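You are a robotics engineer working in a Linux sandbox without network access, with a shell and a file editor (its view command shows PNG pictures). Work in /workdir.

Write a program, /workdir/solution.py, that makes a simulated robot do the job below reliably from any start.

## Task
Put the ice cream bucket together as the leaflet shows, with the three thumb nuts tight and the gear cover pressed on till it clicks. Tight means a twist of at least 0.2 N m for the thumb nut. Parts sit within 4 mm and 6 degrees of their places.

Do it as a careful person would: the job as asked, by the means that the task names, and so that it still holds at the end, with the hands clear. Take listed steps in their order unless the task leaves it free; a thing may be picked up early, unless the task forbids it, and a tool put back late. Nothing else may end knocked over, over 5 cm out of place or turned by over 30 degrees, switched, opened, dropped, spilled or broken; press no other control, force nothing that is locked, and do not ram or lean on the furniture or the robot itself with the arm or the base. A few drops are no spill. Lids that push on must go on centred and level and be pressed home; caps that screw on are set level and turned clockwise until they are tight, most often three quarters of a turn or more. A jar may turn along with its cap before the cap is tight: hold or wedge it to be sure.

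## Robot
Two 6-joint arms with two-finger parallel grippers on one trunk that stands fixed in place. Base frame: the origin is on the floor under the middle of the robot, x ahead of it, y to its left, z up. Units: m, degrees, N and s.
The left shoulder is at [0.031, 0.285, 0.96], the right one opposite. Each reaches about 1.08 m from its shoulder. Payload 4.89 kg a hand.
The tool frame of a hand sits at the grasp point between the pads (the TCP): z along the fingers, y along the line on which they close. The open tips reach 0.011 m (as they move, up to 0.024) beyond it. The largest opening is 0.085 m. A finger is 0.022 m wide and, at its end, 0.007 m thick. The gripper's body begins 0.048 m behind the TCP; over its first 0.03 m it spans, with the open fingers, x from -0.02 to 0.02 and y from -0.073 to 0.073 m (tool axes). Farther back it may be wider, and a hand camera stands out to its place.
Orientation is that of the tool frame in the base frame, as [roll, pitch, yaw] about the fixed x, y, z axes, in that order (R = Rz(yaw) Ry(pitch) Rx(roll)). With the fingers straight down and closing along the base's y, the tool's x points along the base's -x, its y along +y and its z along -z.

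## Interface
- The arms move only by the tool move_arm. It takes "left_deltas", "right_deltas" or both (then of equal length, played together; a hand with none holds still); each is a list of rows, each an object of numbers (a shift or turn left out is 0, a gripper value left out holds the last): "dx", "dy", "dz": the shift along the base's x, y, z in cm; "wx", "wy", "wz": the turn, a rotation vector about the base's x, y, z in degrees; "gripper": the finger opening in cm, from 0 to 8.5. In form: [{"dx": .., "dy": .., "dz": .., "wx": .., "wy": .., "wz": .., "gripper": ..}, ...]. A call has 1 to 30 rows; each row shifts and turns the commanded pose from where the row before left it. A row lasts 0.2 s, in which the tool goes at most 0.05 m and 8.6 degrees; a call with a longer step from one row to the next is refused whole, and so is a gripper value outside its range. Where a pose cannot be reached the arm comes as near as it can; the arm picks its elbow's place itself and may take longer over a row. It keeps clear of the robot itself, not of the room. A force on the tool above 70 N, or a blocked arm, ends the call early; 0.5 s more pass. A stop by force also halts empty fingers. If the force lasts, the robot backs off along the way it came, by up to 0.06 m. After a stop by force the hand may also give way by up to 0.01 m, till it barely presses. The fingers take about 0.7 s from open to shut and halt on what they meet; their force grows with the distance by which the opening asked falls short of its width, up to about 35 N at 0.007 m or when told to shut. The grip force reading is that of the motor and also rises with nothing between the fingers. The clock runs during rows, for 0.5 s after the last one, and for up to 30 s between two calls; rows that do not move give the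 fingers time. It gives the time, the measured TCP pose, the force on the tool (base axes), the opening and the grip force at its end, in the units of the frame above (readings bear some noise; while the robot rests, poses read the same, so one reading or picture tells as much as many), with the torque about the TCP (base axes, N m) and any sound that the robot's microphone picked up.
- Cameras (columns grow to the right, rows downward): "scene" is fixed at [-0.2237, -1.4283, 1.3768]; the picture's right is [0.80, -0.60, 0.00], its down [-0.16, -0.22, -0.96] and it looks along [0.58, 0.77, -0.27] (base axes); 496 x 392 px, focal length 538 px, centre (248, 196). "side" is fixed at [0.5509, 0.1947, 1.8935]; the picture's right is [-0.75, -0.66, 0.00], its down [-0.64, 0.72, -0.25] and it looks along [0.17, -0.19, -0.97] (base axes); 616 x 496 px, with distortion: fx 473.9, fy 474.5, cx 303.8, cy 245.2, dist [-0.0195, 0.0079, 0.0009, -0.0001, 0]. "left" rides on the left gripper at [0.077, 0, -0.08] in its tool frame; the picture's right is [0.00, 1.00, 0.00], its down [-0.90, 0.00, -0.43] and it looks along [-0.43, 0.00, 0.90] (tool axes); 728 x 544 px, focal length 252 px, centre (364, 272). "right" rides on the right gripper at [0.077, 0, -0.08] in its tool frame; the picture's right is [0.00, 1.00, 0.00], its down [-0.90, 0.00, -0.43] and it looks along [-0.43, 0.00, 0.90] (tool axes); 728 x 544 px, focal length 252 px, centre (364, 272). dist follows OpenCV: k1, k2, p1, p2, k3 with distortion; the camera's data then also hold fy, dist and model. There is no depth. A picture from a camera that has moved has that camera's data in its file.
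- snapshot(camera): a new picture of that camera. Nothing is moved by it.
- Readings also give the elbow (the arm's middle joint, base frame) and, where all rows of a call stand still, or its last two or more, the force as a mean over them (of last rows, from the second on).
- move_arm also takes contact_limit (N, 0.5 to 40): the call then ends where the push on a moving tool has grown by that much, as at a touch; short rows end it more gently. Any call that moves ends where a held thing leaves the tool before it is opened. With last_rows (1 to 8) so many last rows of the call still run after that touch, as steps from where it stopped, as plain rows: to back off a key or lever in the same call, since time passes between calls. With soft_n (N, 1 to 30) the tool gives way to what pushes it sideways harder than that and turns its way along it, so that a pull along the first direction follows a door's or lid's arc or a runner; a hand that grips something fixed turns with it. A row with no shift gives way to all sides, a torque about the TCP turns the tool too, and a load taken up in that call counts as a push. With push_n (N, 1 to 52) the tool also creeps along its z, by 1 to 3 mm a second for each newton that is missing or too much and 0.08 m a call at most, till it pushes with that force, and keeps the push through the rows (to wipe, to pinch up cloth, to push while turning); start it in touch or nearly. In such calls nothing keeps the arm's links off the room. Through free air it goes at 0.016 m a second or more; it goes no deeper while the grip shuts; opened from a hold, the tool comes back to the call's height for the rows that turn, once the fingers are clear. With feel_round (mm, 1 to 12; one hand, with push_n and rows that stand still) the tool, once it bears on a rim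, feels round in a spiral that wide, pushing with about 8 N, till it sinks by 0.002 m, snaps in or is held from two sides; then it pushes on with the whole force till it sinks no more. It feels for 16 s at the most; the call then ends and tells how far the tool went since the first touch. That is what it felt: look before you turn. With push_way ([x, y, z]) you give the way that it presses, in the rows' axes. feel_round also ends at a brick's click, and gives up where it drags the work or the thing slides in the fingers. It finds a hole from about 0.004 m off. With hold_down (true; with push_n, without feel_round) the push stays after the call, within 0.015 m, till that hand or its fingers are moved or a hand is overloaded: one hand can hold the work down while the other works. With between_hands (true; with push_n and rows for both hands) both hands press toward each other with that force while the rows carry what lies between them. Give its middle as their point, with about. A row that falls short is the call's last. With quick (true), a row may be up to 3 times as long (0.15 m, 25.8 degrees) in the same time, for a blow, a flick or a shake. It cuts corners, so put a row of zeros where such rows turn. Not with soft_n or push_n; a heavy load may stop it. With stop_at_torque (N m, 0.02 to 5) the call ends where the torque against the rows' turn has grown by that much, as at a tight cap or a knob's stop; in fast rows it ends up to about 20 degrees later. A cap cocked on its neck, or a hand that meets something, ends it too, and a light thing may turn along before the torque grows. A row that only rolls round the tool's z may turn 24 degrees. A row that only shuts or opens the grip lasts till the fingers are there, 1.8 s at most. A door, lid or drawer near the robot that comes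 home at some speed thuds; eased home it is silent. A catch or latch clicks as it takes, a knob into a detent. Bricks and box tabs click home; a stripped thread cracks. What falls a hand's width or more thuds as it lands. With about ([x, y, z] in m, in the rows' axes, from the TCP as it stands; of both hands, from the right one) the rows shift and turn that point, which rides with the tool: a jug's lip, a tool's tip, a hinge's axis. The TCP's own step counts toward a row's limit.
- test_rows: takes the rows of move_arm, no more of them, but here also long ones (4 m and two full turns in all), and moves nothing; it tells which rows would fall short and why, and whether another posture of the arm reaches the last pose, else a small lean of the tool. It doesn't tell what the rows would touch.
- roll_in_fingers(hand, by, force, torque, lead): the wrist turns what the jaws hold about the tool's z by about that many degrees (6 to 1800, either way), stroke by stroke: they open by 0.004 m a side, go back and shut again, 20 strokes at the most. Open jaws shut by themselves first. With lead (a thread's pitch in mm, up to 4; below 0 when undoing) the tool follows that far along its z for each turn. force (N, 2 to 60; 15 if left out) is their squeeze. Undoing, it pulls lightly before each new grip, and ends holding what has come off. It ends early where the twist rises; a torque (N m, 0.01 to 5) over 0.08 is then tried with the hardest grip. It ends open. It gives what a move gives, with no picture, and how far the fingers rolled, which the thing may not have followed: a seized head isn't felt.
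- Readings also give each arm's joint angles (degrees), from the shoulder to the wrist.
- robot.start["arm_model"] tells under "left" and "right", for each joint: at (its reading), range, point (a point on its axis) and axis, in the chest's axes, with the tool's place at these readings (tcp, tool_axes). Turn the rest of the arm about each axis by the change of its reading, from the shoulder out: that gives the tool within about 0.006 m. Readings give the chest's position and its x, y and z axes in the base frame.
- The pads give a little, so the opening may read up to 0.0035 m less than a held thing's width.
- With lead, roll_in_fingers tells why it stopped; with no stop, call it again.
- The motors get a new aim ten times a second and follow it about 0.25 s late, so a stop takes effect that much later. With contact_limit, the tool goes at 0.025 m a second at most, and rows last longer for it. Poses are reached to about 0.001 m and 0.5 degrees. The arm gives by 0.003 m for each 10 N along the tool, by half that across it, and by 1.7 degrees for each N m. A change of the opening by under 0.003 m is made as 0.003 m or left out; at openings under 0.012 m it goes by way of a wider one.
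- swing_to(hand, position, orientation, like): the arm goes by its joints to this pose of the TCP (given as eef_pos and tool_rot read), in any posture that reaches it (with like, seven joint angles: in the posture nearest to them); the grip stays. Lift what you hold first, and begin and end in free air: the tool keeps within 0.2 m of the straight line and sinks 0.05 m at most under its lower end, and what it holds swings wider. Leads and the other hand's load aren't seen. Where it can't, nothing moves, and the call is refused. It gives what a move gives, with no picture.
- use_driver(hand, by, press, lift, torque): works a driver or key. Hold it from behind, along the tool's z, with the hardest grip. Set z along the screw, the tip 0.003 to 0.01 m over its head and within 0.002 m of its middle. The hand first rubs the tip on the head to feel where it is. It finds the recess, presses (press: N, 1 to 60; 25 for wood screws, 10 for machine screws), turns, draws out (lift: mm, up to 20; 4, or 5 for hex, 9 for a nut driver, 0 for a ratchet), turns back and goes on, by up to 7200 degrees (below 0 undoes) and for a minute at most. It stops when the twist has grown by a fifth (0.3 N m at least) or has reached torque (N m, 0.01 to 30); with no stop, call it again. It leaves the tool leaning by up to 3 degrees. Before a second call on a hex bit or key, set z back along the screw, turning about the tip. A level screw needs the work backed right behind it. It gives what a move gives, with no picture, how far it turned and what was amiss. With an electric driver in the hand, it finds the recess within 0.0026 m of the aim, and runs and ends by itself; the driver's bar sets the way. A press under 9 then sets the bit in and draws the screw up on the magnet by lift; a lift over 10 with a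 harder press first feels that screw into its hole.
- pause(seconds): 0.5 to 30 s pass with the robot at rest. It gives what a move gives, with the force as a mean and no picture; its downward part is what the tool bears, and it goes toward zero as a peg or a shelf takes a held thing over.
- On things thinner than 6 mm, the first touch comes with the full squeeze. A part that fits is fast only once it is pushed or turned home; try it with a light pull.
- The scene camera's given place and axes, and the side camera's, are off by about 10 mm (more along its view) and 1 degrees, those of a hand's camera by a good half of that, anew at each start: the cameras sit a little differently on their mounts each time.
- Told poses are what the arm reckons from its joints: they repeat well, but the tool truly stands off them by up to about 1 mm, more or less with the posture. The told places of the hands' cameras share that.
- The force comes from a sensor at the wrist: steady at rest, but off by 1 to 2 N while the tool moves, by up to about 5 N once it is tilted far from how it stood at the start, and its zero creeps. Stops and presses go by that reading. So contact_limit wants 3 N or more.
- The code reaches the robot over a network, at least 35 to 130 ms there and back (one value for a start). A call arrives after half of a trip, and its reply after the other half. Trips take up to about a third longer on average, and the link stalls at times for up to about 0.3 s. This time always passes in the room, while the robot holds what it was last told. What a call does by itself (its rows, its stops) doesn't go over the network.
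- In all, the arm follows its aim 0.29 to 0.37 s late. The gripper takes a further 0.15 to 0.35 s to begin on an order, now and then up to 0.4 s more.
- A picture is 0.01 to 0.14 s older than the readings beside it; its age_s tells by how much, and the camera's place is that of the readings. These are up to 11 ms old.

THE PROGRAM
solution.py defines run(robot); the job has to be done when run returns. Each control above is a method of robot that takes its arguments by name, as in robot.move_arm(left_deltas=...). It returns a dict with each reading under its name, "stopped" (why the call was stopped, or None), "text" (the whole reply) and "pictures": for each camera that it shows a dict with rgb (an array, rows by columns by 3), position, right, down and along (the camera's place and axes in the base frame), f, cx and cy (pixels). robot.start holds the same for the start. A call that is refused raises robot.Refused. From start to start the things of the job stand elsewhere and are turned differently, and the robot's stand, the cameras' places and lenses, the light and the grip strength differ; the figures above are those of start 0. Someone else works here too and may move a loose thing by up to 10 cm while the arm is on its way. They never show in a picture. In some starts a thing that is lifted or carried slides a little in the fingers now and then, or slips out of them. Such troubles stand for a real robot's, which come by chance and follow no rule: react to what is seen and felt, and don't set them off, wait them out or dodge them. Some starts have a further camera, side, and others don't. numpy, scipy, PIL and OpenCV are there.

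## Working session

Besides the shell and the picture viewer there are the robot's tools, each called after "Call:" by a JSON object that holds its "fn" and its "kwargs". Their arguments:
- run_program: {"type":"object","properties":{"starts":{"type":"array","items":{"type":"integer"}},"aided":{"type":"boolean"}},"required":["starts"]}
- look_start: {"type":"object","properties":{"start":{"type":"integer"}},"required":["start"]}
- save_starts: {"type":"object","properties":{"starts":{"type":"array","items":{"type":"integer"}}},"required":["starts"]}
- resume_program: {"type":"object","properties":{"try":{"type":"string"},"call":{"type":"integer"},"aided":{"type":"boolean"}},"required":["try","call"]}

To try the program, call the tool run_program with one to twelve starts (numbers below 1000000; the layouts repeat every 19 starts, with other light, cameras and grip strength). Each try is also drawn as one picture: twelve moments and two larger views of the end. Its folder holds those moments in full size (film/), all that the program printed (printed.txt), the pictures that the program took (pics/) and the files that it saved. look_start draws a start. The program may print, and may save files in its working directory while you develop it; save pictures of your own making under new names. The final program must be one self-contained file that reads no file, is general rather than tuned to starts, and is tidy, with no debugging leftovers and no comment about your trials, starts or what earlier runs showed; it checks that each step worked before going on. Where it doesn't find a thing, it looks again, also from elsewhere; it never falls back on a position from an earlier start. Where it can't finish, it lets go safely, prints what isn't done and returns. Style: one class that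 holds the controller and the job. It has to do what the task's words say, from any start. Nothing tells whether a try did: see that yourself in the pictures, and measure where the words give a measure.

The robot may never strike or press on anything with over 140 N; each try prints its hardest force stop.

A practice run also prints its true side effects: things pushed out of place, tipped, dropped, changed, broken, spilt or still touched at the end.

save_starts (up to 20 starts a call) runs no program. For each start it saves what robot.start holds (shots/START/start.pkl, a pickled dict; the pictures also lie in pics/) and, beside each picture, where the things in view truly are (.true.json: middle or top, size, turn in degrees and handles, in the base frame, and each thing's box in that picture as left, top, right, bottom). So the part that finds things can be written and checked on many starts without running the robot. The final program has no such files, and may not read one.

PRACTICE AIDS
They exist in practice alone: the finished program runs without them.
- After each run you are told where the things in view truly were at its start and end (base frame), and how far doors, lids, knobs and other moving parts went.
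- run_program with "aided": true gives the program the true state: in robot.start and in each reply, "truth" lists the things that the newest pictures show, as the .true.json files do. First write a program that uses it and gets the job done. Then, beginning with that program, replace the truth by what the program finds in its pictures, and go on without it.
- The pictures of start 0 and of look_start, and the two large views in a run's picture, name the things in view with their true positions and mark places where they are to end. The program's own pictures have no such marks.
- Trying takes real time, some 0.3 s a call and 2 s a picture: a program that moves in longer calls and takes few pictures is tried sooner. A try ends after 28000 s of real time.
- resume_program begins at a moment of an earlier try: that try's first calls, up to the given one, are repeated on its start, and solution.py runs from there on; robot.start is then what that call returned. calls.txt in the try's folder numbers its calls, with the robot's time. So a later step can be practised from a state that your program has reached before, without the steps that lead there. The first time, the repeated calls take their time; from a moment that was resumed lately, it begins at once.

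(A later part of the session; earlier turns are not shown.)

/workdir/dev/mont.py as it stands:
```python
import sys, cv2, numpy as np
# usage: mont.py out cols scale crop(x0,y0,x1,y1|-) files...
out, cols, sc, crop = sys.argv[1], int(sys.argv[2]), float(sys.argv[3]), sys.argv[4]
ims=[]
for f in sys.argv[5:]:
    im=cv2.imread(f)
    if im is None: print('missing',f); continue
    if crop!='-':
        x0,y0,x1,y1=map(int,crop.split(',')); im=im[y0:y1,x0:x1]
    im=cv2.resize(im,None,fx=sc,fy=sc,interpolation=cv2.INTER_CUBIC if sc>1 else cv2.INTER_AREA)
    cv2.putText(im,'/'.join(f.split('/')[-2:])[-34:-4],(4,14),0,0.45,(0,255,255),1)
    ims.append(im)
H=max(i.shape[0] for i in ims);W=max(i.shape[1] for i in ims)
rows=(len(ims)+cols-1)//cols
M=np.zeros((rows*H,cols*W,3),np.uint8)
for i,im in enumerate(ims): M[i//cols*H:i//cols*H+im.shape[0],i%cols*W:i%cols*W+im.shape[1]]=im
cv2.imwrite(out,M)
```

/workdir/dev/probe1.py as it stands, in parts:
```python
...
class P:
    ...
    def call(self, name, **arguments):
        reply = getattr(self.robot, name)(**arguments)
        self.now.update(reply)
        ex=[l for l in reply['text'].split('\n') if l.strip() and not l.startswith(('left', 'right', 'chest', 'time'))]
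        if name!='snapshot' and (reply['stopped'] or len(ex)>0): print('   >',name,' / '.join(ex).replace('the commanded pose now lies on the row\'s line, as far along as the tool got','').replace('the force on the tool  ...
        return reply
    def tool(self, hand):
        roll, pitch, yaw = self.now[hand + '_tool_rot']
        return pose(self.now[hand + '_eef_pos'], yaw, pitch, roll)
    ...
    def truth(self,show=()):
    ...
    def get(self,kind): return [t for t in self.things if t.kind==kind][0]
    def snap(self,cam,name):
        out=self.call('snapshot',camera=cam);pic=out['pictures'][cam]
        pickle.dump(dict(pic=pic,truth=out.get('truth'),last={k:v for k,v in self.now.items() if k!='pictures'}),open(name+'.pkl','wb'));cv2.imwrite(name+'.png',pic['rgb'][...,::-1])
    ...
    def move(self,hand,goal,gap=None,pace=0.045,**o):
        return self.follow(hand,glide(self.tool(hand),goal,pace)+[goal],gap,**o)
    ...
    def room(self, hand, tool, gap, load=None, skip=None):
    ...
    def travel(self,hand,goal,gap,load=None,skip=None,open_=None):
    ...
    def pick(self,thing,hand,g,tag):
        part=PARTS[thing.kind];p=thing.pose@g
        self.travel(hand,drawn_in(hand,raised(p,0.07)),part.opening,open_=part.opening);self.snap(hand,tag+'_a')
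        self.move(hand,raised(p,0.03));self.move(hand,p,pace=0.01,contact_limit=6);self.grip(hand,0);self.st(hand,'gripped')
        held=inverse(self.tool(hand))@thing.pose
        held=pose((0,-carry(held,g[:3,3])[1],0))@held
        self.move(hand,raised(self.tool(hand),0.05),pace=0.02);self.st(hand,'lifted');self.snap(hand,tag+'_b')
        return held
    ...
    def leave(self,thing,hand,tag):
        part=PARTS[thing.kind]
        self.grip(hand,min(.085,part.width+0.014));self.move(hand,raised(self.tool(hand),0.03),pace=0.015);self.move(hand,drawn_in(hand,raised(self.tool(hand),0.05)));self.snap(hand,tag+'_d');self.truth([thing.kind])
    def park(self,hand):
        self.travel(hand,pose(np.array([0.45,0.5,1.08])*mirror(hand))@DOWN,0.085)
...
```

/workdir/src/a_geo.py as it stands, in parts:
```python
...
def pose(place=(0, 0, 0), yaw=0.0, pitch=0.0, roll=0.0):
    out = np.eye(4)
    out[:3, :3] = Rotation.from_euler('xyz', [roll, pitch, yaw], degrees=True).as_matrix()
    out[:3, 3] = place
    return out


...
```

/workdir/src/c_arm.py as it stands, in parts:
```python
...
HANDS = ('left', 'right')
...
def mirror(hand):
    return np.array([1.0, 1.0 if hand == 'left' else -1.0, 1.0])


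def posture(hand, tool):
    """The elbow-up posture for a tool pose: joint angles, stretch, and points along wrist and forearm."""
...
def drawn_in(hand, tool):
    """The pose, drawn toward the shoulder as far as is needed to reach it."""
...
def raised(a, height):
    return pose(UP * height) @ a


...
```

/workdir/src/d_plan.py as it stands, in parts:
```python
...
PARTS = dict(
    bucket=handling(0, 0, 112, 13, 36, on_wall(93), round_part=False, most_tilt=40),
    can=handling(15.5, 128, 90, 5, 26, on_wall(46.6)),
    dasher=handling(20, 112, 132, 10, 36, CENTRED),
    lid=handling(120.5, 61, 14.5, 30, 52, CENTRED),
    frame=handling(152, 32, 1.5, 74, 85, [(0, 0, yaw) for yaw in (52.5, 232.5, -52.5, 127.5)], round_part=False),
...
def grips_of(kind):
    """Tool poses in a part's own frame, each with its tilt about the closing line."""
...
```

Call:
{"fn": "resume_program", "kwargs": {"try": "runs/009_start12", "call": 181, "aided": true}}

```text
start 12: the program ran to its end; ended at 495 s after 36 calls; force stops 0; side effects: none; picture: runs/010_start12/film.png
truly, at the start (base frame, m): ice cream bucket middle [0.736, 0.058, 0.827], turned -177.0 degrees; cream can middle [0.974, -0.261, 0.797], turned -37.0 degrees; dasher middle [0.725, -0.146, 0.822], turned 111.0 degrees; can lid middle [1.001, -0.458, 0.754], turned -28.0 degrees; gear frame middle [0.846, 0.438, 0.763], turned 93.0 degrees; crown gear middle [0.635, 0.388, 0.751], turned -52.0 degrees; bucket crank middle [0.72, -0.345, 0.802], turned -100.0 degrees; gear cover middle [0.992, -0.066, 0.773], turned -28.0 degrees; thumb nut middle [0.777, 0.255, 0.748], turned -136.0 degrees; thumb nut middle [0.663, 0.264, 0.748], turned -164.0 degrees; thumb nut middle [0.646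, 0.47, 0.748], turned -158.0 degrees; crank rest middle [0.726, -0.314, 0.792], turned -100.0 degrees
truly, at the end (base frame, m): ice cream bucket middle [0.735, 0.058, 0.827], turned -177.0 degrees; cream can middle [0.722, 0.056, 0.813], turned -11.0 degrees; can lid middle [0.723, 0.056, 0.875], turned 3.0 degrees; gear frame middle [0.727, 0.057, 0.915], turned -177.0 degrees; crown gear middle [0.722, 0.057, 0.915], turned -87.0 degrees; bucket crank middle [0.62, 0.052, 0.896], turned -177.0 degrees; gear cover middle [0.722, 0.057, 0.937], turned -173.0 degrees; thumb nut middle [0.7, -0.053, 0.912], turned 171.0 degrees; thumb nut middle [0.663, 0.264, 0.748], turned -164.0 degrees; thumb nut middle [0.646, 0.47, 0.748], turned -158.0 degrees; crank rest middle [0.726, -0.314, 0.792], turned -100.0 degrees
[[ 0.9622  0.2723  0.0017 -0.0007]
 [ 0.2723 -0.9622  0.0017 -0.0007]
 [ 0.0022 -0.0012 -1.      0.038 ]
 [ 0.      0.      0.      1.    ]]
   TRUE cover [ -0.9641   0.3706 204.    ] yaw 0.0 tilt 0 [0.944, 1.01]
   > move_arm stopped in row 9 (right hand): touch; 
   off [ 0.398  -0.0782  5.6023]  r [0.7225, 0.0572, 0.9468] F [0.1, 0.1, -2.4] T [-0.03, -0.03, 0.01] gap 0.0718 30.6 t 470.1
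   TRUE cover [ -1.9627   0.4229 169.    ] yaw 1.0 tilt 3 [0.907, 0.977]
   off [-0.102  -0.2782  1.7023]  r [0.722, 0.057, 0.9429] F [-2.0, -1.2, 7.6] T [-0.07, -0.08, 0.01] gap 0.0718 30.3 t 472.8
   TRUE cover [ -0.9641   0.3706 165.    ] yaw 1.0 tilt 0 [0.905, 0.971]
   off [-0.002  -0.2782  1.6023]  r [0.7221, 0.057, 0.9428] F [-2.4, -1.3, 15.1] T [-0.15, -0.02, 0.01] gap 0.0718 30.4 t 475.4
   TRUE cover [ -0.9641   0.3706 165.    ] yaw 1.0 tilt 0 [0.905, 0.971]
   > move_arm heard: snap
   off [  0.798   -0.0782 -19.7977]  r [0.7229, 0.0572, 0.9214] F [-0.9, -2.5, 19.5] T [-0.18, 0.02, -0.03] gap 0.071 30.4 t 478.1
   TRUE cover [  0.0345   0.3183 164.    ] yaw 4.0 tilt 0 [0.904, 0.97]
   TRUE cover [  0.0345   0.3183 164.    ] yaw 4.0 tilt 0 [0.904, 0.97]
   TRUE gear [  0.0345   0.3183 164.    ] yaw 90.0 tilt 0 [0.904, 0.926]
   TRUE crank [ -0.5436  -0.0269 189.    ] yaw 0.0 tilt 0 [0.848, 0.943]
```

```bash
cd /workdir; cd runs/010_start12; python ../../dev/mont.py ../../pics/m.png 3 0.85 - cover_[hcd].png done?.png 2>/dev/null
```

```text
(no output)
```

View /workdir/pics/m.png

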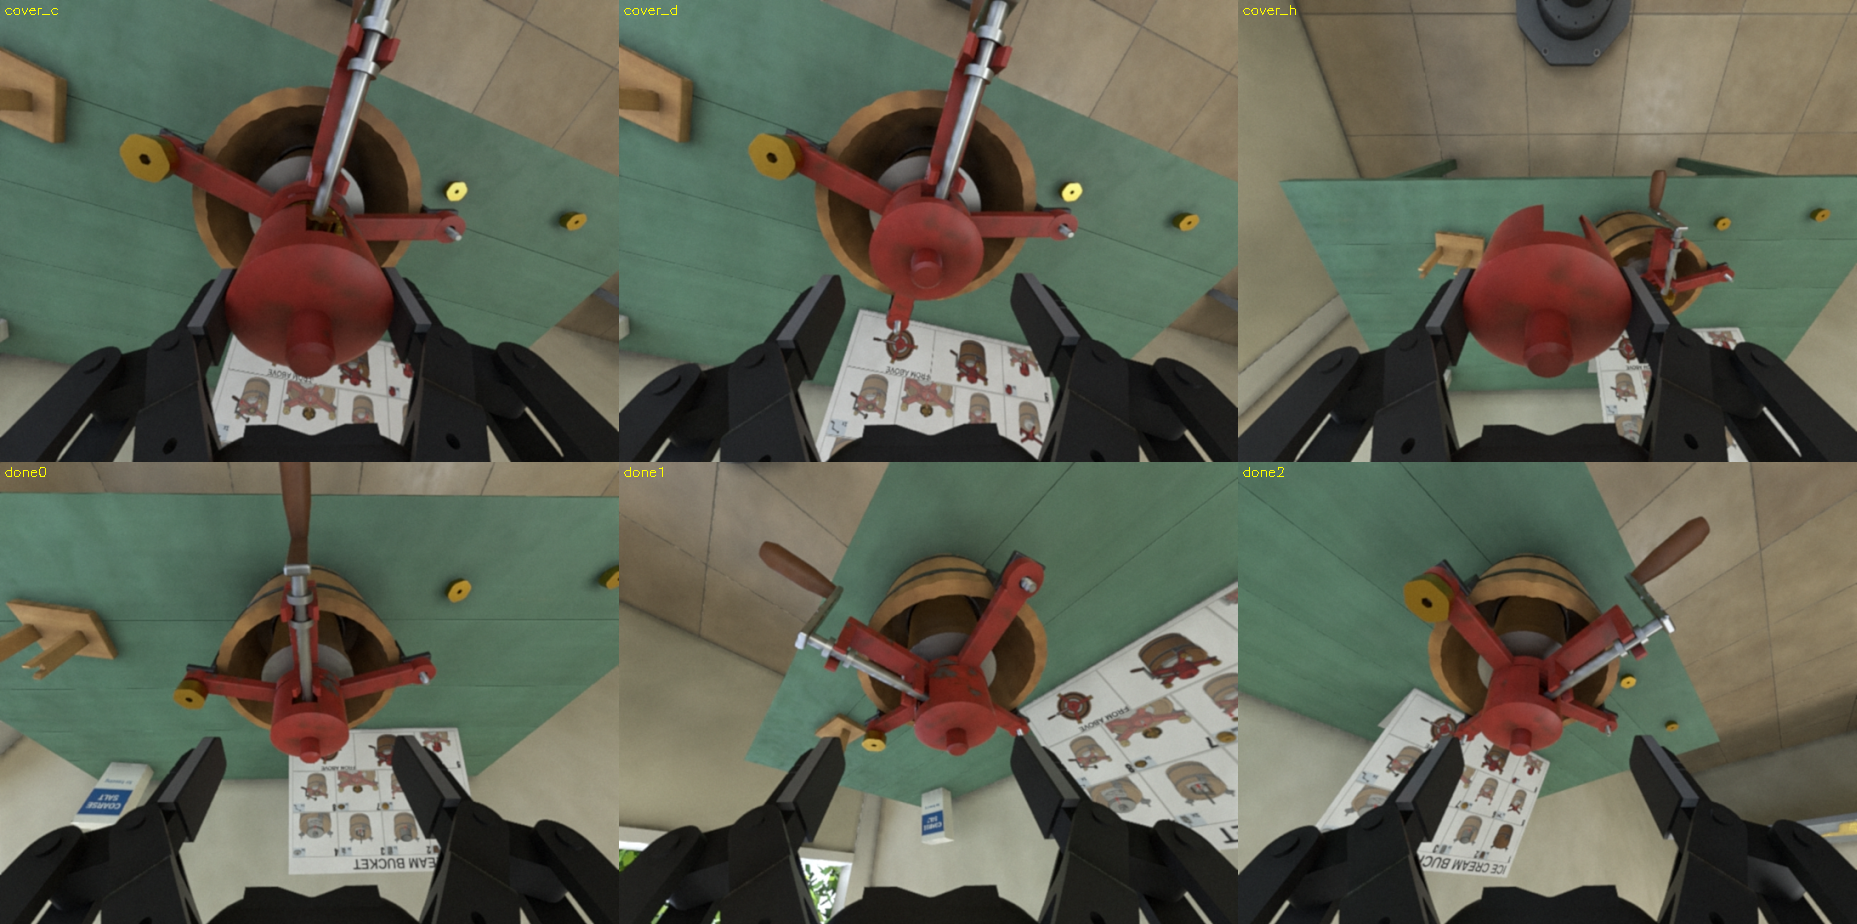

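```bash
cd /workdir; cat > dev/e9.py <<'E'
SURVEY=[(0.60,0.35,1.12,0,0),(0.84,0.42,1.10,0,20),(0.85,0.12,1.10,-15,20),(0.72,0.02,1.05,-20,0),(0.76,0.18,1.03,80,0),(0.76,0.40,1.03,-90,10),(0.80,0.25,1.05,-150,0)]
def plan2(s,thing):
    part=PARTS[thing.kind];O=[]
    for hand in HANDS:
        for g,tilt in grips_of(thing.kind):
            p=thing.pose@g;a=posture(hand,p)
            if a.reached and posture(hand,raised(p,0.05)).reached: O.append((abs(tilt)+30*a.stretch+0.03*abs(a.angles[5]),hand,g,tilt))
    O.sort(key=lambda o:o[0])
    for need in (0.01,0.004):
        for c,hand,g,tilt in O:
            if s.room(hand,thing.pose@g,part.opening,skip=thing)>need: print('PLAN',thing.kind,thing.pose[:2,3],hand,'tilt',tilt,need,len(O));return hand,g
    print('NO PLAN',thing.kind,len(O));return None,None
def run(robot):
    s=P(robot);s.st=lambda *a:None
    s.park('right')
    for hand in HANDS:
        m=mirror(hand)
        for i,(x,y,z,yaw,tilt) in enumerate(SURVEY):
            s.travel(hand,pose(np.array([x,y,z])*m,yaw*m[1],180-tilt),0.085);s.snap(hand,f'{hand[0]}{i:02d}')
        s.park(hand)
    s.truth()
    for kind in ('can','dasher','lid','crank','cover','frame','gear','nut'):
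      try:
        thing=s.get(kind);part=PARTS[kind];hand,g=plan2(s,thing)
        if hand is None: continue
        if kind=='frame': s.park('right')
        start=thing.pose.copy()
        held=s.pick(thing,hand,g,kind);g0=s.now[hand+'_finger_gap'];a=s.tool(hand)
        b=drawn_in(hand,pose((-0.08,0.1*-mirror(hand)[1],0))@raised(a,0.15))
        s.travel(hand,b,part.width,(kind,held),thing);s.snap(hand,kind+'_c');s.travel(hand,a,part.width,(kind,held),thing)
        g1=s.now[hand+'_finger_gap']
        s.move(hand,raised(a,-0.053),pace=0.005,contact_limit=5);dz=s.tool(hand)[2,3]-a[2,3]+0.05
        s.leave(thing,hand,kind)
        t=min([t for t in s.things if t.kind==kind],key=lambda t:np.linalg.norm(t.pose[:3,3]-start[:3,3]))
        print('RES',kind,g0,g1,'dz',round(dz*1000,1),'moved',np.round((t.pose[:3,3]-start[:3,3])*1000),t.raw['tilt'])
      except Exception as e: print('EXC',kind,repr(e));s.truth()
E
python - <<'E'
s=open('dev/probe1.py').read()
s=s.replace("if name!='snapshot' and (reply['stopped'] or len(ex)>0)","if name!='snapshot' and (len(ex)>1 or ex and 'as much as was asked' not in ex[0])")
s=s.replace("self.snap(hand,tag+'_d');self.truth([thing.kind])","self.snap(hand,tag+'_d');self.truth()")
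open('dev/probe1.py','w').write(s)
E
cat src/a_geo.py src/b_parts.py src/c_arm.py src/d_plan.py dev/probe1.py dev/e9.py > solution.py; python - <<'E'
exec(open('solution.py').read())
for x,y,z,yaw,tilt in SURVEY:
    p=posture('left',pose((x,y,z),yaw,180-tilt));print(p.reached,round(p.stretch,3),p.angles.round())
E
```

```text
True 0.587 [-7.  5. 88. 93. 90. -7.]
True 0.678 [-11.  28.  68. 116.  86. -10.]
True 0.737 [ 11.  39.  51. 110.  89.  -3.]
True 0.739 [21. 39. 51. 90. 90.  1.]
True 0.701 [ 8. 34. 62. 96. 90. 88.]
True 0.665 [ -13.   28.   71.   97.   80. -103.]
True 0.728 [   3.   37.   54.   91.   90. -147.]
```

Call:
{"fn": "run_program", "kwargs": {"starts": [23,26,22,27,33,24,25,20,28,29], "aided": true}}

```text
start 23: the program ran to its end; ended at 284 s after 164 calls; force stops 0; side effects: none; picture: runs/011_start23/film.png
truly, at the start (base frame, m): ice cream bucket middle [0.861, 0.031, 0.827], turned 176.0 degrees; cream can middle [1.127, -0.313, 0.797], turned -169.0 degrees; dasher middle [0.913, -0.191, 0.822], turned 0.0 degrees; can lid middle [0.843, -0.476, 0.754], turned -16.0 degrees; gear frame middle [0.823, 0.311, 0.763], turned -84.0 degrees; crown gear middle [0.679, 0.518, 0.751], turned -121.0 degrees; bucket crank middle [0.705, -0.279, 0.802], turned -111.0 degrees; gear cover middle [0.926, -0.294, 0.773], turned -167.0 degrees; thumb nut middle [0.698, 0.035, 0.748], turned -179.0 degrees; thumb nut middle [0.678, 0.095, 0.748], turned -45.0 degrees; thumb nut middle [0.659, -0.06, 0.748], turned -179.0 degrees; crank rest middle [0.716, -0.25, 0.792], turned -111.0 degrees
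truly, at the end (base frame, m): ice cream bucket middle [0.861, 0.031, 0.827], turned 176.0 degrees; cream can middle [1.119, -0.314, 0.797], turned -158.0 degrees; dasher middle [0.913, -0.191, 0.822], turned 0.0 degrees; can lid middle [0.844, -0.475, 0.754], turned -16.0 degrees; gear frame middle [0.823, 0.313, 0.763], turned -84.0 degrees; crown gear middle [0.679, 0.518, 0.751], turned -121.0 degrees; bucket crank middle [0.706, -0.279, 0.802], turned -111.0 degrees; gear cover middle [0.927, -0.294, 0.773], turned -167.0 degrees; thumb nut middle [0.699, 0.036, 0.748], turned -179.0 degrees; thumb nut middle [0.678, 0.095, 0.748], turned -45.0 degrees; thumb nut middle [0.659, -0.06, 0.748], turned -179.0 degrees; crank rest middle [0.717, -0.25, 0.792], turned -111.0 degrees
PLAN can [ 1.127 -0.313] right tilt -50 0.01 23
RES can 0.0067 0.0067 dz 0.1 moved [-8. -1.  0.] 0
PLAN dasher [ 0.913 -0.191] right tilt 0 0.01 184
RES dasher 0.0101 0.0101 dz 0.4 moved [0. 0. 0.] 0
PLAN lid [ 0.843 -0.476] right tilt 0 0.01 247
RES lid 0.0305 0.0305 dz 0.6 moved [1. 1. 0.] 0
PLAN crank [ 0.7418 -0.1831] right tilt 0 0.01 104
RES crank 0.0087 0.0084 dz 0.2 moved [1. 0. 0.] 0
PLAN cover [ 0.926 -0.294] right tilt 0 0.01 189
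RES cover 0.0711 0.0711 dz -0.0 moved [1. 0. 0.] 0
PLAN frame [0.8235 0.3065] left tilt 0 0.01 45
RES frame 0.0745 0.0745 dz 0.2 moved [0. 2. 0.] 0
PLAN gear [0.679 0.518] left tilt 0 0.01 292
RES gear 0.0204 0.0204 dz 0.1 moved [0. 0. 0.] 0
PLAN nut [0.698 0.035] left tilt -10 0.01 511
RES nut 0.0277 0.0277 dz -0.1 moved [1. 1. 0.] 0

start 26: the program ran to its end; ended at 274 s after 162 calls; force stops 0; side effects: none; picture: runs/011_start26/film.png
truly, at the start (base frame, m): ice cream bucket middle [0.817, -0.054, 0.827], turned 0.0 degrees; cream can middle [0.875, -0.344, 0.797], turned 86.0 degrees; dasher middle [0.741, -0.343, 0.822], turned -75.0 degrees; can lid middle [1.112, -0.413, 0.754], turned -95.0 degrees; gear frame middle [0.835, 0.247, 0.763], turned 74.0 degrees; crown gear middle [0.631, 0.24, 0.751], turned -113.0 degrees; bucket crank middle [0.982, -0.224, 0.766], turned 2.0 degrees; gear cover middle [0.789, -0.482, 0.773], turned 37.0 degrees; thumb nut middle [0.663, 0.023, 0.748], turned 173.0 degrees; thumb nut middle [0.648, 0.133, 0.748], turned -98.0 degrees; thumb nut middle [0.651, 0.362, 0.748], turned -122.0 degrees; crank rest middle [0.653, -0.461, 0.792], turned -90.0 degrees
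truly, at the end (base frame, m): ice cream bucket middle [0.817, -0.054, 0.827], turned 0.0 degrees; cream can middle [0.875, -0.343, 0.797], turned 87.0 degrees; dasher middle [0.741, -0.343, 0.822], turned -75.0 degrees; can lid middle [1.111, -0.412, 0.754], turned -95.0 degrees; gear frame middle [0.836, 0.246, 0.763], turned 74.0 degrees; crown gear middle [0.632, 0.24, 0.751], turned -113.0 degrees; bucket crank middle [0.982, -0.224, 0.766], turned 2.0 degrees; gear cover middle [0.79, -0.481, 0.773], turned 37.0 degrees; thumb nut middle [0.663, 0.023, 0.748], turned 173.0 degrees; thumb nut middle [0.648, 0.133, 0.748], turned -98.0 degrees; thumb nut middle [0.651, 0.362, 0.748], turned -122.0 degrees; crank rest middle [0.653, -0.461, 0.792], turned -90.0 degrees
PLAN can [ 0.875 -0.344] right tilt 0 0.01 436
RES can 0.0039 0.0039 dz 1.3 moved [0. 1. 0.] 0
PLAN dasher [ 0.741 -0.343] right tilt 0 0.01 309
RES dasher 0.0095 0.0095 dz -0.7 moved [0. 0. 0.] 0
PLAN lid [ 1.112 -0.413] right tilt 50 0.01 17
RES lid 0.0305 0.0305 dz -0.8 moved [-1.  1.  0.] 0
PLAN crank [ 0.8762 -0.2277] right tilt 10 0.01 29
RES crank 0.0087 0.0087 dz 0.7 moved [0. 0. 0.] 29
PLAN cover [ 0.789 -0.482] right tilt 0 0.01 266
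RES cover 0.0708 0.0708 dz -0.2 moved [1. 1. 0.] 0
PLAN frame [0.8362 0.2513] left tilt 0 0.01 45
RES frame 0.0748 0.0748 dz 0.4 moved [ 1. -1.  0.] 0
PLAN gear [0.631 0.24 ] left tilt 0 0.01 486
RES gear 0.0204 0.0204 dz -0.0 moved [1. 0. 0.] 0
PLAN nut [0.663 0.023] left tilt 0 0.01 543
RES nut 0.0263 0.0263 dz 0.1 moved [0. 0. 0.] 0

start 22: the program ran to its end; ended at 280 s after 162 calls; force stops 0; side effects: none; picture: runs/011_start22/film.png
truly, at the start (base frame, m): ice cream bucket middle [0.77, -0.097, 0.827], turned -28.0 degrees; cream can middle [1.056, -0.253, 0.797], turned 118.0 degrees; dasher middle [1.026, -0.104, 0.822], turned -92.0 degrees; can lid middle [0.923, -0.47, 0.754], turned 105.0 degrees; gear frame middle [0.915, 0.258, 0.763], turned -93.0 degrees; crown gear middle [0.718, 0.353, 0.751], turned -148.0 degrees; bucket crank middle [0.792, -0.38, 0.766], turned -88.0 degrees; gear cover middle [0.75, -0.577, 0.773], turned -42.0 degrees; thumb nut middle [0.752, 0.136, 0.748], turned 81.0 degrees; thumb nut middle [0.706, 0.189, 0.748], turned 17.0 degrees; thumb nut middle [0.657, 0.19, 0.748], turned -172.0 degrees; crank rest middle [0.703, -0.411, 0.792], turned -90.0 degrees
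truly, at the end (base frame, m): ice cream bucket middle [0.77, -0.097, 0.827], turned -28.0 degrees; cream can middle [1.055, -0.252, 0.797], turned 119.0 degrees; dasher middle [1.025, -0.104, 0.822], turned -92.0 degrees; can lid middle [0.923, -0.47, 0.754], turned 105.0 degrees; gear frame middle [0.914, 0.258, 0.763], turned -94.0 degrees; crown gear middle [0.718, 0.353, 0.751], turned -148.0 degrees; bucket crank middle [0.783, -0.386, 0.766], turned -91.0 degrees; gear cover middle [0.75, -0.578, 0.773], turned -42.0 degrees; thumb nut middle [0.754, 0.136, 0.748], turned 90.0 degrees; thumb nut middle [0.706, 0.189, 0.748], turned 17.0 degrees; thumb nut middle [0.657, 0.19, 0.748], turned -172.0 degrees; crank rest middle [0.703, -0.411, 0.792], turned -90.0 degrees; leaflet middle [1.194, 0.189, 0.873], turned -82.0 degrees
PLAN can [ 1.056 -0.253] right tilt -30 0.01 91
RES can 0.0053 0.0053 dz -0.2 moved [-1.  1.  0.] 0
PLAN dasher [ 1.026 -0.104] right tilt -30 0.01 40
RES dasher 0.0095 0.0095 dz 0.2 moved [-1.  0.  0.] 0
PLAN lid [ 0.923 -0.47 ] right tilt 0 0.01 202
RES lid 0.0305 0.0305 dz -0.3 moved [0. 0. 0.] 0
PLAN crank [ 0.7883 -0.2742] right tilt 0 0.01 60
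RES crank 0.0085 0.0085 dz 3.6 moved [-3. -6.  0.] 29
PLAN cover [ 0.75  -0.577] right tilt 0 0.01 282
RES cover 0.0715 0.0715 dz 0.3 moved [ 0. -1.  0.] 0
PLAN frame [0.9148 0.2535] left tilt 0 0.01 32
RES frame 0.0747 0.0745 dz 1.0 moved [-1.  0.  0.] 0
PLAN gear [0.718 0.353] left tilt 0 0.01 335
RES gear 0.0213 0.0213 dz 0.3 moved [0. 0. 0.] 0
PLAN nut [0.752 0.136] left tilt 0 0.01 445
RES nut 0.0275 0.0272 dz -0.3 moved [2. 0. 0.] 0

start 27: the program ran to its end; ended at 278 s after 161 calls; force stops 0; side effects: none; picture: runs/011_start27/film.png
truly, at the start (base frame, m): ice cream bucket middle [0.859, -0.045, 0.827], turned -101.0 degrees; cream can middle [1.098, -0.243, 0.797], turned -156.0 degrees; dasher middle [0.927, -0.28, 0.822], turned 131.0 degrees; can lid middle [0.835, -0.518, 0.754], turned -4.0 degrees; gear frame middle [0.839, 0.247, 0.763], turned -89.0 degrees; crown gear middle [0.664, 0.349, 0.751], turned 89.0 degrees; bucket crank middle [0.661, -0.199, 0.766], turned 75.0 degrees; gear cover middle [0.803, -0.372, 0.773], turned -103.0 degrees; thumb nut middle [0.683, 0.038, 0.748], turned 1.0 degrees; thumb nut middle [0.722, 0.485, 0.748], turned -106.0 degrees; thumb nut middle [0.721, 0.427, 0.748], turned -22.0 degrees; crank rest middle [0.703, -0.361, 0.792], turned -90.0 degrees
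truly, at the end (base frame, m): ice cream bucket middle [0.859, -0.045, 0.827], turned -101.0 degrees; cream can middle [1.093, -0.244, 0.797], turned -161.0 degrees; dasher middle [0.929, -0.279, 0.822], turned 131.0 degrees; can lid middle [0.835, -0.517, 0.754], turned -4.0 degrees; gear frame middle [0.839, 0.248, 0.763], turned -89.0 degrees; crown gear middle [0.664, 0.35, 0.751], turned 95.0 degrees; bucket crank middle [0.661, -0.198, 0.766], turned 75.0 degrees; gear cover middle [0.802, -0.371, 0.773], turned -103.0 degrees; thumb nut middle [0.684, 0.039, 0.748], turned 1.0 degrees; thumb nut middle [0.722, 0.485, 0.748], turned -106.0 degrees; thumb nut middle [0.721, 0.427, 0.748], turned -22.0 degrees; crank rest middle [0.703, -0.361, 0.792], turned -90.0 degrees
PLAN can [ 1.098 -0.243] right tilt -40 0.01 47
RES can 0.006 0.006 dz 0.3 moved [-5. -1.  0.] 0
PLAN dasher [ 0.927 -0.28 ] right tilt 0 0.01 164
RES dasher 0.0096 0.0096 dz 0.7 moved [2. 1. 0.] 0
PLAN lid [ 0.835 -0.518] right tilt 0 0.01 251
RES lid 0.0296 0.0296 dz 0.1 moved [0. 1. 0.] 0
PLAN crank [ 0.6336 -0.3012] right tilt 0 0.01 88
RES crank 0.0084 0.0084 dz 0.6 moved [0. 1. 0.] 29
PLAN cover [ 0.803 -0.372] right tilt 0 0.01 264
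RES cover 0.0708 0.0708 dz 0.4 moved [-1.  1.  0.] 0
PLAN frame [0.8391 0.2425] left tilt 0 0.01 42
RES frame 0.0748 0.0748 dz 0.6 moved [0. 1. 0.] 0
PLAN gear [0.664 0.349] left tilt 0 0.01 365
RES gear 0.0212 0.0212 dz 1.1 moved [0. 1. 0.] 0
PLAN nut [0.683 0.038] left tilt 0 0.01 523
RES nut 0.0264 0.0264 dz -0.4 moved [1. 1. 0.] 0

start 33: the program ran to its end; ended at 269 s after 161 calls; force stops 0; side effects: none; picture: runs/011_start33/film.png
truly, at the start (base frame, m): ice cream bucket middle [0.748, -0.033, 0.827], turned 1.0 degrees; cream can middle [0.975, -0.158, 0.797], turned -17.0 degrees; dasher middle [0.796, -0.234, 0.822], turned -20.0 degrees; can lid middle [0.97, -0.367, 0.754], turned -145.0 degrees; gear frame middle [0.835, 0.291, 0.763], turned -98.0 degrees; crown gear middle [0.642, 0.418, 0.751], turned 103.0 degrees; bucket crank middle [0.634, -0.409, 0.802], turned -117.0 degrees; gear cover middle [0.781, -0.391, 0.773], turned 1.0 degrees; thumb nut middle [0.609, 0.282, 0.748], turned -61.0 degrees; thumb nut middle [0.961, 0.03, 0.748], turned 115.0 degrees; thumb nut middle [0.63, 0.194, 0.748], turned 80.0 degrees; crank rest middle [0.649, -0.381, 0.792], turned -117.0 degrees
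truly, at the end (base frame, m): ice cream bucket middle [0.748, -0.033, 0.827], turned 1.0 degrees; cream can middle [0.976, -0.16, 0.797], turned -18.0 degrees; dasher middle [0.796, -0.234, 0.822], turned -20.0 degrees; can lid middle [0.969, -0.367, 0.754], turned -145.0 degrees; gear frame middle [0.835, 0.291, 0.763], turned -100.0 degrees; crown gear middle [0.642, 0.418, 0.751], turned 98.0 degrees; bucket crank middle [0.634, -0.409, 0.802], turned -117.0 degrees; gear cover middle [0.781, -0.39, 0.773], turned 4.0 degrees; thumb nut middle [0.609, 0.282, 0.748], turned -61.0 degrees; thumb nut middle [0.961, 0.03, 0.748], turned 115.0 degrees; thumb nut middle [0.63, 0.194, 0.748], turned 80.0 degrees; crank rest middle [0.649, -0.381, 0.792], turned -117.0 degrees
PLAN can [ 0.975 -0.158] right tilt -10 0.01 196
RES can 0.0044 0.0044 dz -0.0 moved [ 1. -2.  0.] 0
PLAN dasher [ 0.796 -0.234] right tilt 0 0.01 300
RES dasher 0.01 0.01 dz 0.5 moved [0. 0. 0.] 0
PLAN lid [ 0.97  -0.367] right tilt 0 0.01 156
RES lid 0.0296 0.0296 dz 4.6 moved [-1.  0.  0.] 0
PLAN crank [ 0.6806 -0.3175] right tilt 0 0.01 82
RES crank 0.0084 0.0084 dz 0.6 moved [0. 0. 0.] 0
PLAN cover [ 0.781 -0.391] right tilt 0 0.01 273
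RES cover 0.0716 0.0712 dz 0.4 moved [0. 1. 0.] 0
PLAN frame [0.8344 0.2865] left tilt 0 0.01 43
RES frame 0.0744 0.0744 dz 0.9 moved [-0.  0.  0.] 0
PLAN gear [0.642 0.418] left tilt 0 0.01 338
RES gear 0.0212 0.0212 dz 0.3 moved [0. 0. 0.] 0
PLAN nut [0.609 0.282] left tilt 0 0.01 468
RES nut 0.0276 0.0276 dz -0.0 moved [0. 0. 0.] 0

start 24: the program ran to its end; ended at 273 s after 161 calls; force stops 0; side effects: none; picture: runs/011_start24/film.png
truly, at the start (base frame, m): ice cream bucket middle [0.786, -0.09, 0.827], turned -146.0 degrees; cream can middle [1.093, -0.221, 0.797], turned 69.0 degrees; dasher middle [0.805, -0.321, 0.822], turned -82.0 degrees; can lid middle [0.945, -0.477, 0.754], turned -46.0 degrees; gear frame middle [0.879, 0.259, 0.763], turned -177.0 degrees; crown gear middle [0.701, 0.194, 0.751], turned -120.0 degrees; bucket crank middle [0.699, -0.444, 0.802], turned -86.0 degrees; gear cover middle [0.745, -0.591, 0.773], turned 179.0 degrees; thumb nut middle [0.703, 0.433, 0.748], turned 36.0 degrees; thumb nut middle [0.662, 0.264, 0.748], turned -23.0 degrees; thumb nut middle [0.837, 0.428, 0.748], turned -120.0 degrees; crank rest middle [0.697, -0.413, 0.792], turned -86.0 degrees
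truly, at the end (base frame, m): ice cream bucket middle [0.786, -0.09, 0.827], turned -146.0 degrees; cream can middle [1.088, -0.22, 0.797], turned 74.0 degrees; dasher middle [0.806, -0.321, 0.822], turned -82.0 degrees; can lid middle [0.946, -0.476, 0.754], turned -46.0 degrees; gear frame middle [0.879, 0.26, 0.763], turned -177.0 degrees; crown gear middle [0.702, 0.194, 0.751], turned -120.0 degrees; bucket crank middle [0.7, -0.445, 0.802], turned -86.0 degrees; gear cover middle [0.744, -0.59, 0.773], turned 179.0 degrees; thumb nut middle [0.703, 0.434, 0.748], turned 36.0 degrees; thumb nut middle [0.662, 0.264, 0.748], turned -23.0 degrees; thumb nut middle [0.837, 0.428, 0.748], turned -120.0 degrees; crank rest middle [0.697, -0.413, 0.792], turned -86.0 degrees
PLAN can [ 1.093 -0.221] right tilt -40 0.01 46
RES can 0.0059 0.0059 dz -0.1 moved [-5.  1.  0.] 0
PLAN dasher [ 0.805 -0.321] right tilt 0 0.01 271
RES dasher 0.0096 0.0096 dz 0.2 moved [1. 0. 0.] 0
PLAN lid [ 0.945 -0.477] right tilt 0 0.01 178
RES lid 0.0304 0.0304 dz -0.2 moved [1. 1. 0.] 0
PLAN crank [ 0.6918 -0.3416] right tilt 0 0.01 88
RES crank 0.0087 0.0084 dz -0.3 moved [ 1. -1.  0.] 0
PLAN cover [ 0.745 -0.591] right tilt 0 0.01 281
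RES cover 0.0716 0.0716 dz -0.0 moved [-1.  1.  0.] 0
PLAN frame [0.8745 0.2588] left tilt 0 0.01 42
RES frame 0.0744 0.0744 dz 0.0 moved [0. 1. 0.] 0
PLAN gear [0.701 0.194] left tilt 0 0.01 461
RES gear 0.0205 0.0205 dz 0.1 moved [1. 0. 0.] 0
PLAN nut [0.703 0.433] left tilt 0 0.01 297
RES nut 0.0276 0.0276 dz 0.0 moved [0. 1. 0.] 0

start 25: the program ran to its end; ended at 274 s after 161 calls; force stops 0; side effects: none; picture: runs/011_start25/film.png
truly, at the start (base frame, m): ice cream bucket middle [0.847, -0.126, 0.827], turned -88.0 degrees; cream can middle [0.963, -0.351, 0.797], turned -81.0 degrees; dasher middle [0.721, -0.321, 0.822], turned 169.0 degrees; can lid middle [0.979, -0.546, 0.754], turned 114.0 degrees; gear frame middle [0.899, 0.147, 0.763], turned -11.0 degrees; crown gear middle [0.758, 0.36, 0.751], turned 54.0 degrees; bucket crank middle [0.68, -0.498, 0.802], turned -90.0 degrees; gear cover middle [0.79, -0.56, 0.773], turned 110.0 degrees; thumb nut middle [0.705, 0.029, 0.748], turned -88.0 degrees; thumb nut middle [0.664, -0.053, 0.748], turned 105.0 degrees; thumb nut middle [0.722, 0.173, 0.748], turned -117.0 degrees; crank rest middle [0.68, -0.467, 0.792], turned -90.0 degrees
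truly, at the end (base frame, m): ice cream bucket middle [0.847, -0.126, 0.827], turned -88.0 degrees; cream can middle [0.963, -0.352, 0.797], turned -80.0 degrees; dasher middle [0.721, -0.321, 0.822], turned 169.0 degrees; can lid middle [0.98, -0.546, 0.754], turned 114.0 degrees; gear frame middle [0.899, 0.147, 0.763], turned -11.0 degrees; crown gear middle [0.757, 0.36, 0.751], turned 54.0 degrees; bucket crank middle [0.68, -0.498, 0.802], turned -90.0 degrees; gear cover middle [0.79, -0.561, 0.773], turned 110.0 degrees; thumb nut middle [0.705, 0.029, 0.748], turned -88.0 degrees; thumb nut middle [0.664, -0.053, 0.748], turned 105.0 degrees; thumb nut middle [0.722, 0.173, 0.748], turned -117.0 degrees; crank rest middle [0.68, -0.466, 0.792], turned -90.0 degrees
PLAN can [ 0.963 -0.351] right tilt 0 0.01 278
RES can 0.0039 0.0039 dz 0.3 moved [ 0. -1.  0.] 0
PLAN dasher [ 0.721 -0.321] right tilt 0 0.01 333
RES dasher 0.0096 0.0096 dz -0.5 moved [0. 0. 0.] 0
PLAN lid [ 0.979 -0.546] right tilt -10 0.01 121
RES lid 0.0297 0.0297 dz 0.0 moved [1. 0. 0.] 0
PLAN crank [ 0.68   -0.3953] right tilt 0 0.01 78
RES crank 0.0084 0.0084 dz -0.2 moved [0. 0. 0.] 0
PLAN cover [ 0.79 -0.56] right tilt 0 0.01 270
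RES cover 0.0717 0.0717 dz 0.7 moved [ 0. -1.  0.] 0
PLAN frame [0.9034 0.1461] left tilt 0 0.01 38
RES frame 0.0747 0.0747 dz -0.1 moved [0. 0. 0.] 0
PLAN gear [0.758 0.36 ] left tilt 0 0.01 307
RES gear 0.0207 0.0207 dz -1.1 moved [-1.  0.  0.] 0
PLAN nut [0.705 0.029] left tilt 0 0.01 499
RES nut 0.0276 0.0276 dz -0.1 moved [0. 0. 0.] 0

start 20: the program ran to its end; ended at 271 s after 163 calls; force stops 0; side effects: none; picture: runs/011_start20/film.png
truly, at the start (base frame, m): ice cream bucket middle [0.801, -0.056, 0.827], turned -179.0 degrees; cream can middle [1.063, -0.201, 0.797], turned 156.0 degrees; dasher middle [0.839, -0.302, 0.822], turned -145.0 degrees; can lid middle [0.869, -0.465, 0.754], turned 166.0 degrees; gear frame middle [0.856, 0.214, 0.763], turned -92.0 degrees; crown gear middle [0.668, 0.368, 0.751], turned -53.0 degrees; bucket crank middle [0.631, -0.427, 0.802], turned -96.0 degrees; gear cover middle [0.605, -0.178, 0.773], turned -19.0 degrees; thumb nut middle [0.824, 0.455, 0.748], turned -174.0 degrees; thumb nut middle [0.652, 0.176, 0.748], turned -38.0 degrees; thumb nut middle [0.604, 0.021, 0.748], turned -19.0 degrees; crank rest middle [0.634, -0.395, 0.792], turned -96.0 degrees
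truly, at the end (base frame, m): ice cream bucket middle [0.801, -0.056, 0.827], turned -179.0 degrees; cream can middle [1.061, -0.202, 0.797], turned 159.0 degrees; dasher middle [0.838, -0.302, 0.822], turned -145.0 degrees; can lid middle [0.869, -0.465, 0.754], turned 166.0 degrees; gear frame middle [0.856, 0.214, 0.763], turned -92.0 degrees; crown gear middle [0.668, 0.368, 0.751], turned -53.0 degrees; bucket crank middle [0.631, -0.427, 0.802], turned -96.0 degrees; gear cover middle [0.604, -0.178, 0.773], turned -19.0 degrees; thumb nut middle [0.824, 0.456, 0.748], turned -174.0 degrees; thumb nut middle [0.652, 0.176, 0.748], turned -38.0 degrees; thumb nut middle [0.604, 0.021, 0.748], turned -19.0 degrees; crank rest middle [0.634, -0.395, 0.792], turned -96.0 degrees; leaflet middle [1.163, 0.218, 0.873], turned -93.0 degrees
PLAN can [ 1.063 -0.201] right tilt -30 0.01 76
RES can 0.0048 0.0048 dz 0.2 moved [-2. -1.  0.] 0
PLAN dasher [ 0.839 -0.302] right tilt 0 0.01 247
RES dasher 0.0099 0.0099 dz 0.3 moved [-1.  0.  0.] 0
PLAN lid [ 0.869 -0.465] right tilt 0 0.01 237
RES lid 0.0304 0.0304 dz -0.5 moved [0. 0. 0.] 0
PLAN crank [ 0.6417 -0.3249] right tilt 0 0.01 98
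RES crank 0.0084 0.0084 dz -0.0 moved [0. 0. 0.] 0
PLAN cover [ 0.605 -0.178] right tilt 0 0.01 531
RES cover 0.0715 0.0715 dz -0.1 moved [-1.  0.  0.] 0
PLAN frame [0.8558 0.2095] left tilt 0 0.01 40
RES frame 0.0743 0.0743 dz 0.4 moved [0. 0. 0.] 0
PLAN gear [0.668 0.368] left tilt 0 0.01 351
RES gear 0.0211 0.0211 dz -0.4 moved [0. 0. 0.] 0
PLAN nut [0.824 0.455] left tilt 0 0.01 255
RES nut 0.0276 0.0276 dz -0.2 moved [0. 1. 0.] 0

start 28: the program ran to its end; ended at 269 s after 161 calls; force stops 0; side effects: none; picture: runs/011_start28/film.png
truly, at the start (base frame, m): ice cream bucket middle [0.833, -0.028, 0.827], turned -1.0 degrees; cream can middle [1.02, -0.301, 0.797], turned -151.0 degrees; dasher middle [0.77, -0.286, 0.822], turned -51.0 degrees; can lid middle [0.99, -0.461, 0.754], turned 46.0 degrees; gear frame middle [0.813, 0.262, 0.763], turned 96.0 degrees; crown gear middle [0.663, 0.444, 0.751], turned 9.0 degrees; bucket crank middle [0.662, -0.14, 0.766], turned 92.0 degrees; gear cover middle [0.801, -0.453, 0.773], turned 34.0 degrees; thumb nut middle [0.645, 0.073, 0.748], turned -171.0 degrees; thumb nut middle [0.651, 0.012, 0.748], turned -86.0 degrees; thumb nut middle [0.639, 0.13, 0.748], turned 84.0 degrees; crank rest middle [0.653, -0.361, 0.792], turned -90.0 degrees
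truly, at the end (base frame, m): ice cream bucket middle [0.833, -0.028, 0.827], turned -1.0 degrees; cream can middle [1.019, -0.3, 0.797], turned -149.0 degrees; dasher middle [0.77, -0.286, 0.822], turned -51.0 degrees; can lid middle [0.991, -0.461, 0.754], turned 46.0 degrees; gear frame middle [0.814, 0.262, 0.763], turned 96.0 degrees; crown gear middle [0.663, 0.444, 0.751], turned 13.0 degrees; bucket crank middle [0.661, -0.139, 0.766], turned 92.0 degrees; gear cover middle [0.799, -0.463, 0.773], turned 37.0 degrees; thumb nut middle [0.646, 0.073, 0.748], turned -170.0 degrees; thumb nut middle [0.651, 0.012, 0.748], turned -86.0 degrees; thumb nut middle [0.639, 0.13, 0.748], turned 84.0 degrees; crank rest middle [0.653, -0.361, 0.792], turned -90.0 degrees; leaflet middle [1.072, 0.143, 0.873], turned -91.0 degrees
PLAN can [ 1.02  -0.301] right tilt -20 0.01 146
RES can 0.0047 0.0047 dz -0.0 moved [-1.  1.  0.] 0
PLAN dasher [ 0.77  -0.286] right tilt 0 0.01 309
RES dasher 0.0095 0.0095 dz -0.1 moved [0. 0. 0.] 0
PLAN lid [ 0.99  -0.461] right tilt -10 0.01 119
   > move_arm stopped in row 4 (right hand): the held thing left the tool; the commanded pose is now the measured one
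RES lid 0.0 0.0 dz 14.0 moved [1. 0. 0.] 0
PLAN crank [ 0.6657 -0.2458] right tilt 0 0.01 96
RES crank 0.0085 0.0085 dz -0.1 moved [-1.  1.  0.] 29
PLAN cover [ 0.801 -0.453] right tilt 0 0.01 268
   > move_arm stopped in row 7 (right hand): the held thing left the tool; the commanded pose is now the measured one
RES cover 0.0707 0.0707 dz 32.4 moved [ -2. -10.   0.] 0
PLAN frame [0.8125 0.2665] left tilt 0 0.01 47
RES frame 0.0745 0.0745 dz -0.6 moved [1. 0. 0.] 0
PLAN gear [0.663 0.444] left tilt 0 0.01 309
RES gear 0.0213 0.0213 dz -0.1 moved [0. 0. 0.] 0
PLAN nut [0.645 0.073] left tilt 0 0.01 547
RES nut 0.0275 0.0275 dz -0.4 moved [1. 0. 0.] 0

start 29: the program ran to its end; ended at 268 s after 161 calls; force stops 0; side effects: none; picture: runs/011_start29/film.png
truly, at the start (base frame, m): ice cream bucket middle [0.83, -0.013, 0.827], turned 0.0 degrees; cream can middle [0.944, -0.296, 0.797], turned -110.0 degrees; dasher middle [0.64, -0.23, 0.822], turned -91.0 degrees; can lid middle [0.786, -0.269, 0.754], turned 155.0 degrees; gear frame middle [0.834, 0.262, 0.763], turned -94.0 degrees; crown gear middle [0.631, 0.293, 0.751], turned -157.0 degrees; bucket crank middle [0.652, -0.083, 0.766], turned 75.0 degrees; gear cover middle [0.897, -0.485, 0.773], turned 48.0 degrees; thumb nut middle [0.673, 0.195, 0.748], turned 79.0 degrees; thumb nut middle [0.729, 0.43, 0.748], turned -152.0 degrees; thumb nut middle [0.625, -0.006, 0.748], turned 163.0 degrees; crank rest middle [0.653, -0.361, 0.792], turned -90.0 degrees
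truly, at the end (base frame, m): ice cream bucket middle [0.83, -0.013, 0.827], turned 0.0 degrees; cream can middle [0.945, -0.297, 0.797], turned -111.0 degrees; dasher middle [0.641, -0.23, 0.822], turned -87.0 degrees; can lid middle [0.786, -0.265, 0.754], turned 154.0 degrees; gear frame middle [0.834, 0.262, 0.763], turned -94.0 degrees; crown gear middle [0.632, 0.286, 0.751], turned -157.0 degrees; bucket crank middle [0.653, -0.083, 0.766], turned 75.0 degrees; gear cover middle [0.898, -0.485, 0.773], turned 48.0 degrees; thumb nut middle [0.673, 0.195, 0.748], turned 79.0 degrees; thumb nut middle [0.729, 0.43, 0.748], turned -152.0 degrees; thumb nut middle [0.625, -0.006, 0.748], turned 163.0 degrees; crank rest middle [0.653, -0.361, 0.792], turned -90.0 degrees
PLAN can [ 0.944 -0.296] right tilt 0 0.01 295
RES can 0.0038 0.0038 dz -0.0 moved [ 1. -1.  0.] 0
PLAN dasher [ 0.64 -0.23] right tilt 0 0.01 465
RES dasher 0.0101 0.0101 dz 1.3 moved [1. 0. 0.] 0
PLAN lid [ 0.786 -0.269] right tilt 0 0.01 320
   > move_arm stopped in row 4 (right hand): the held thing left the tool; the commanded pose is now the measured one
RES lid 0.0196 0.0 dz 14.0 moved [0. 4. 0.] 0
PLAN crank [ 0.6246 -0.1852] right tilt -10 0.01 112
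RES crank 0.0088 0.0088 dz 0.2 moved [1. 0. 0.] 29
PLAN cover [ 0.897 -0.485] right tilt 0 0.01 218
RES cover 0.0711 0.0711 dz -0.0 moved [1. 0. 0.] 0
PLAN frame [0.8337 0.2575] left tilt 0 0.01 44
RES frame 0.0749 0.0749 dz 0.8 moved [0. 0. 0.] 0
PLAN gear [0.631 0.293] left tilt 0 0.01 444
   > move_arm stopped in row 4 (left hand): the held thing left the tool; the commanded pose is now the measured one
RES gear 0.0 0.0 dz 10.5 moved [ 1. -7.  0.] 0
PLAN nut [0.673 0.195] left tilt 0 0.01 492
RES nut 0.0276 0.0276 dz -0.8 moved [0. 0. 0.] 0
```

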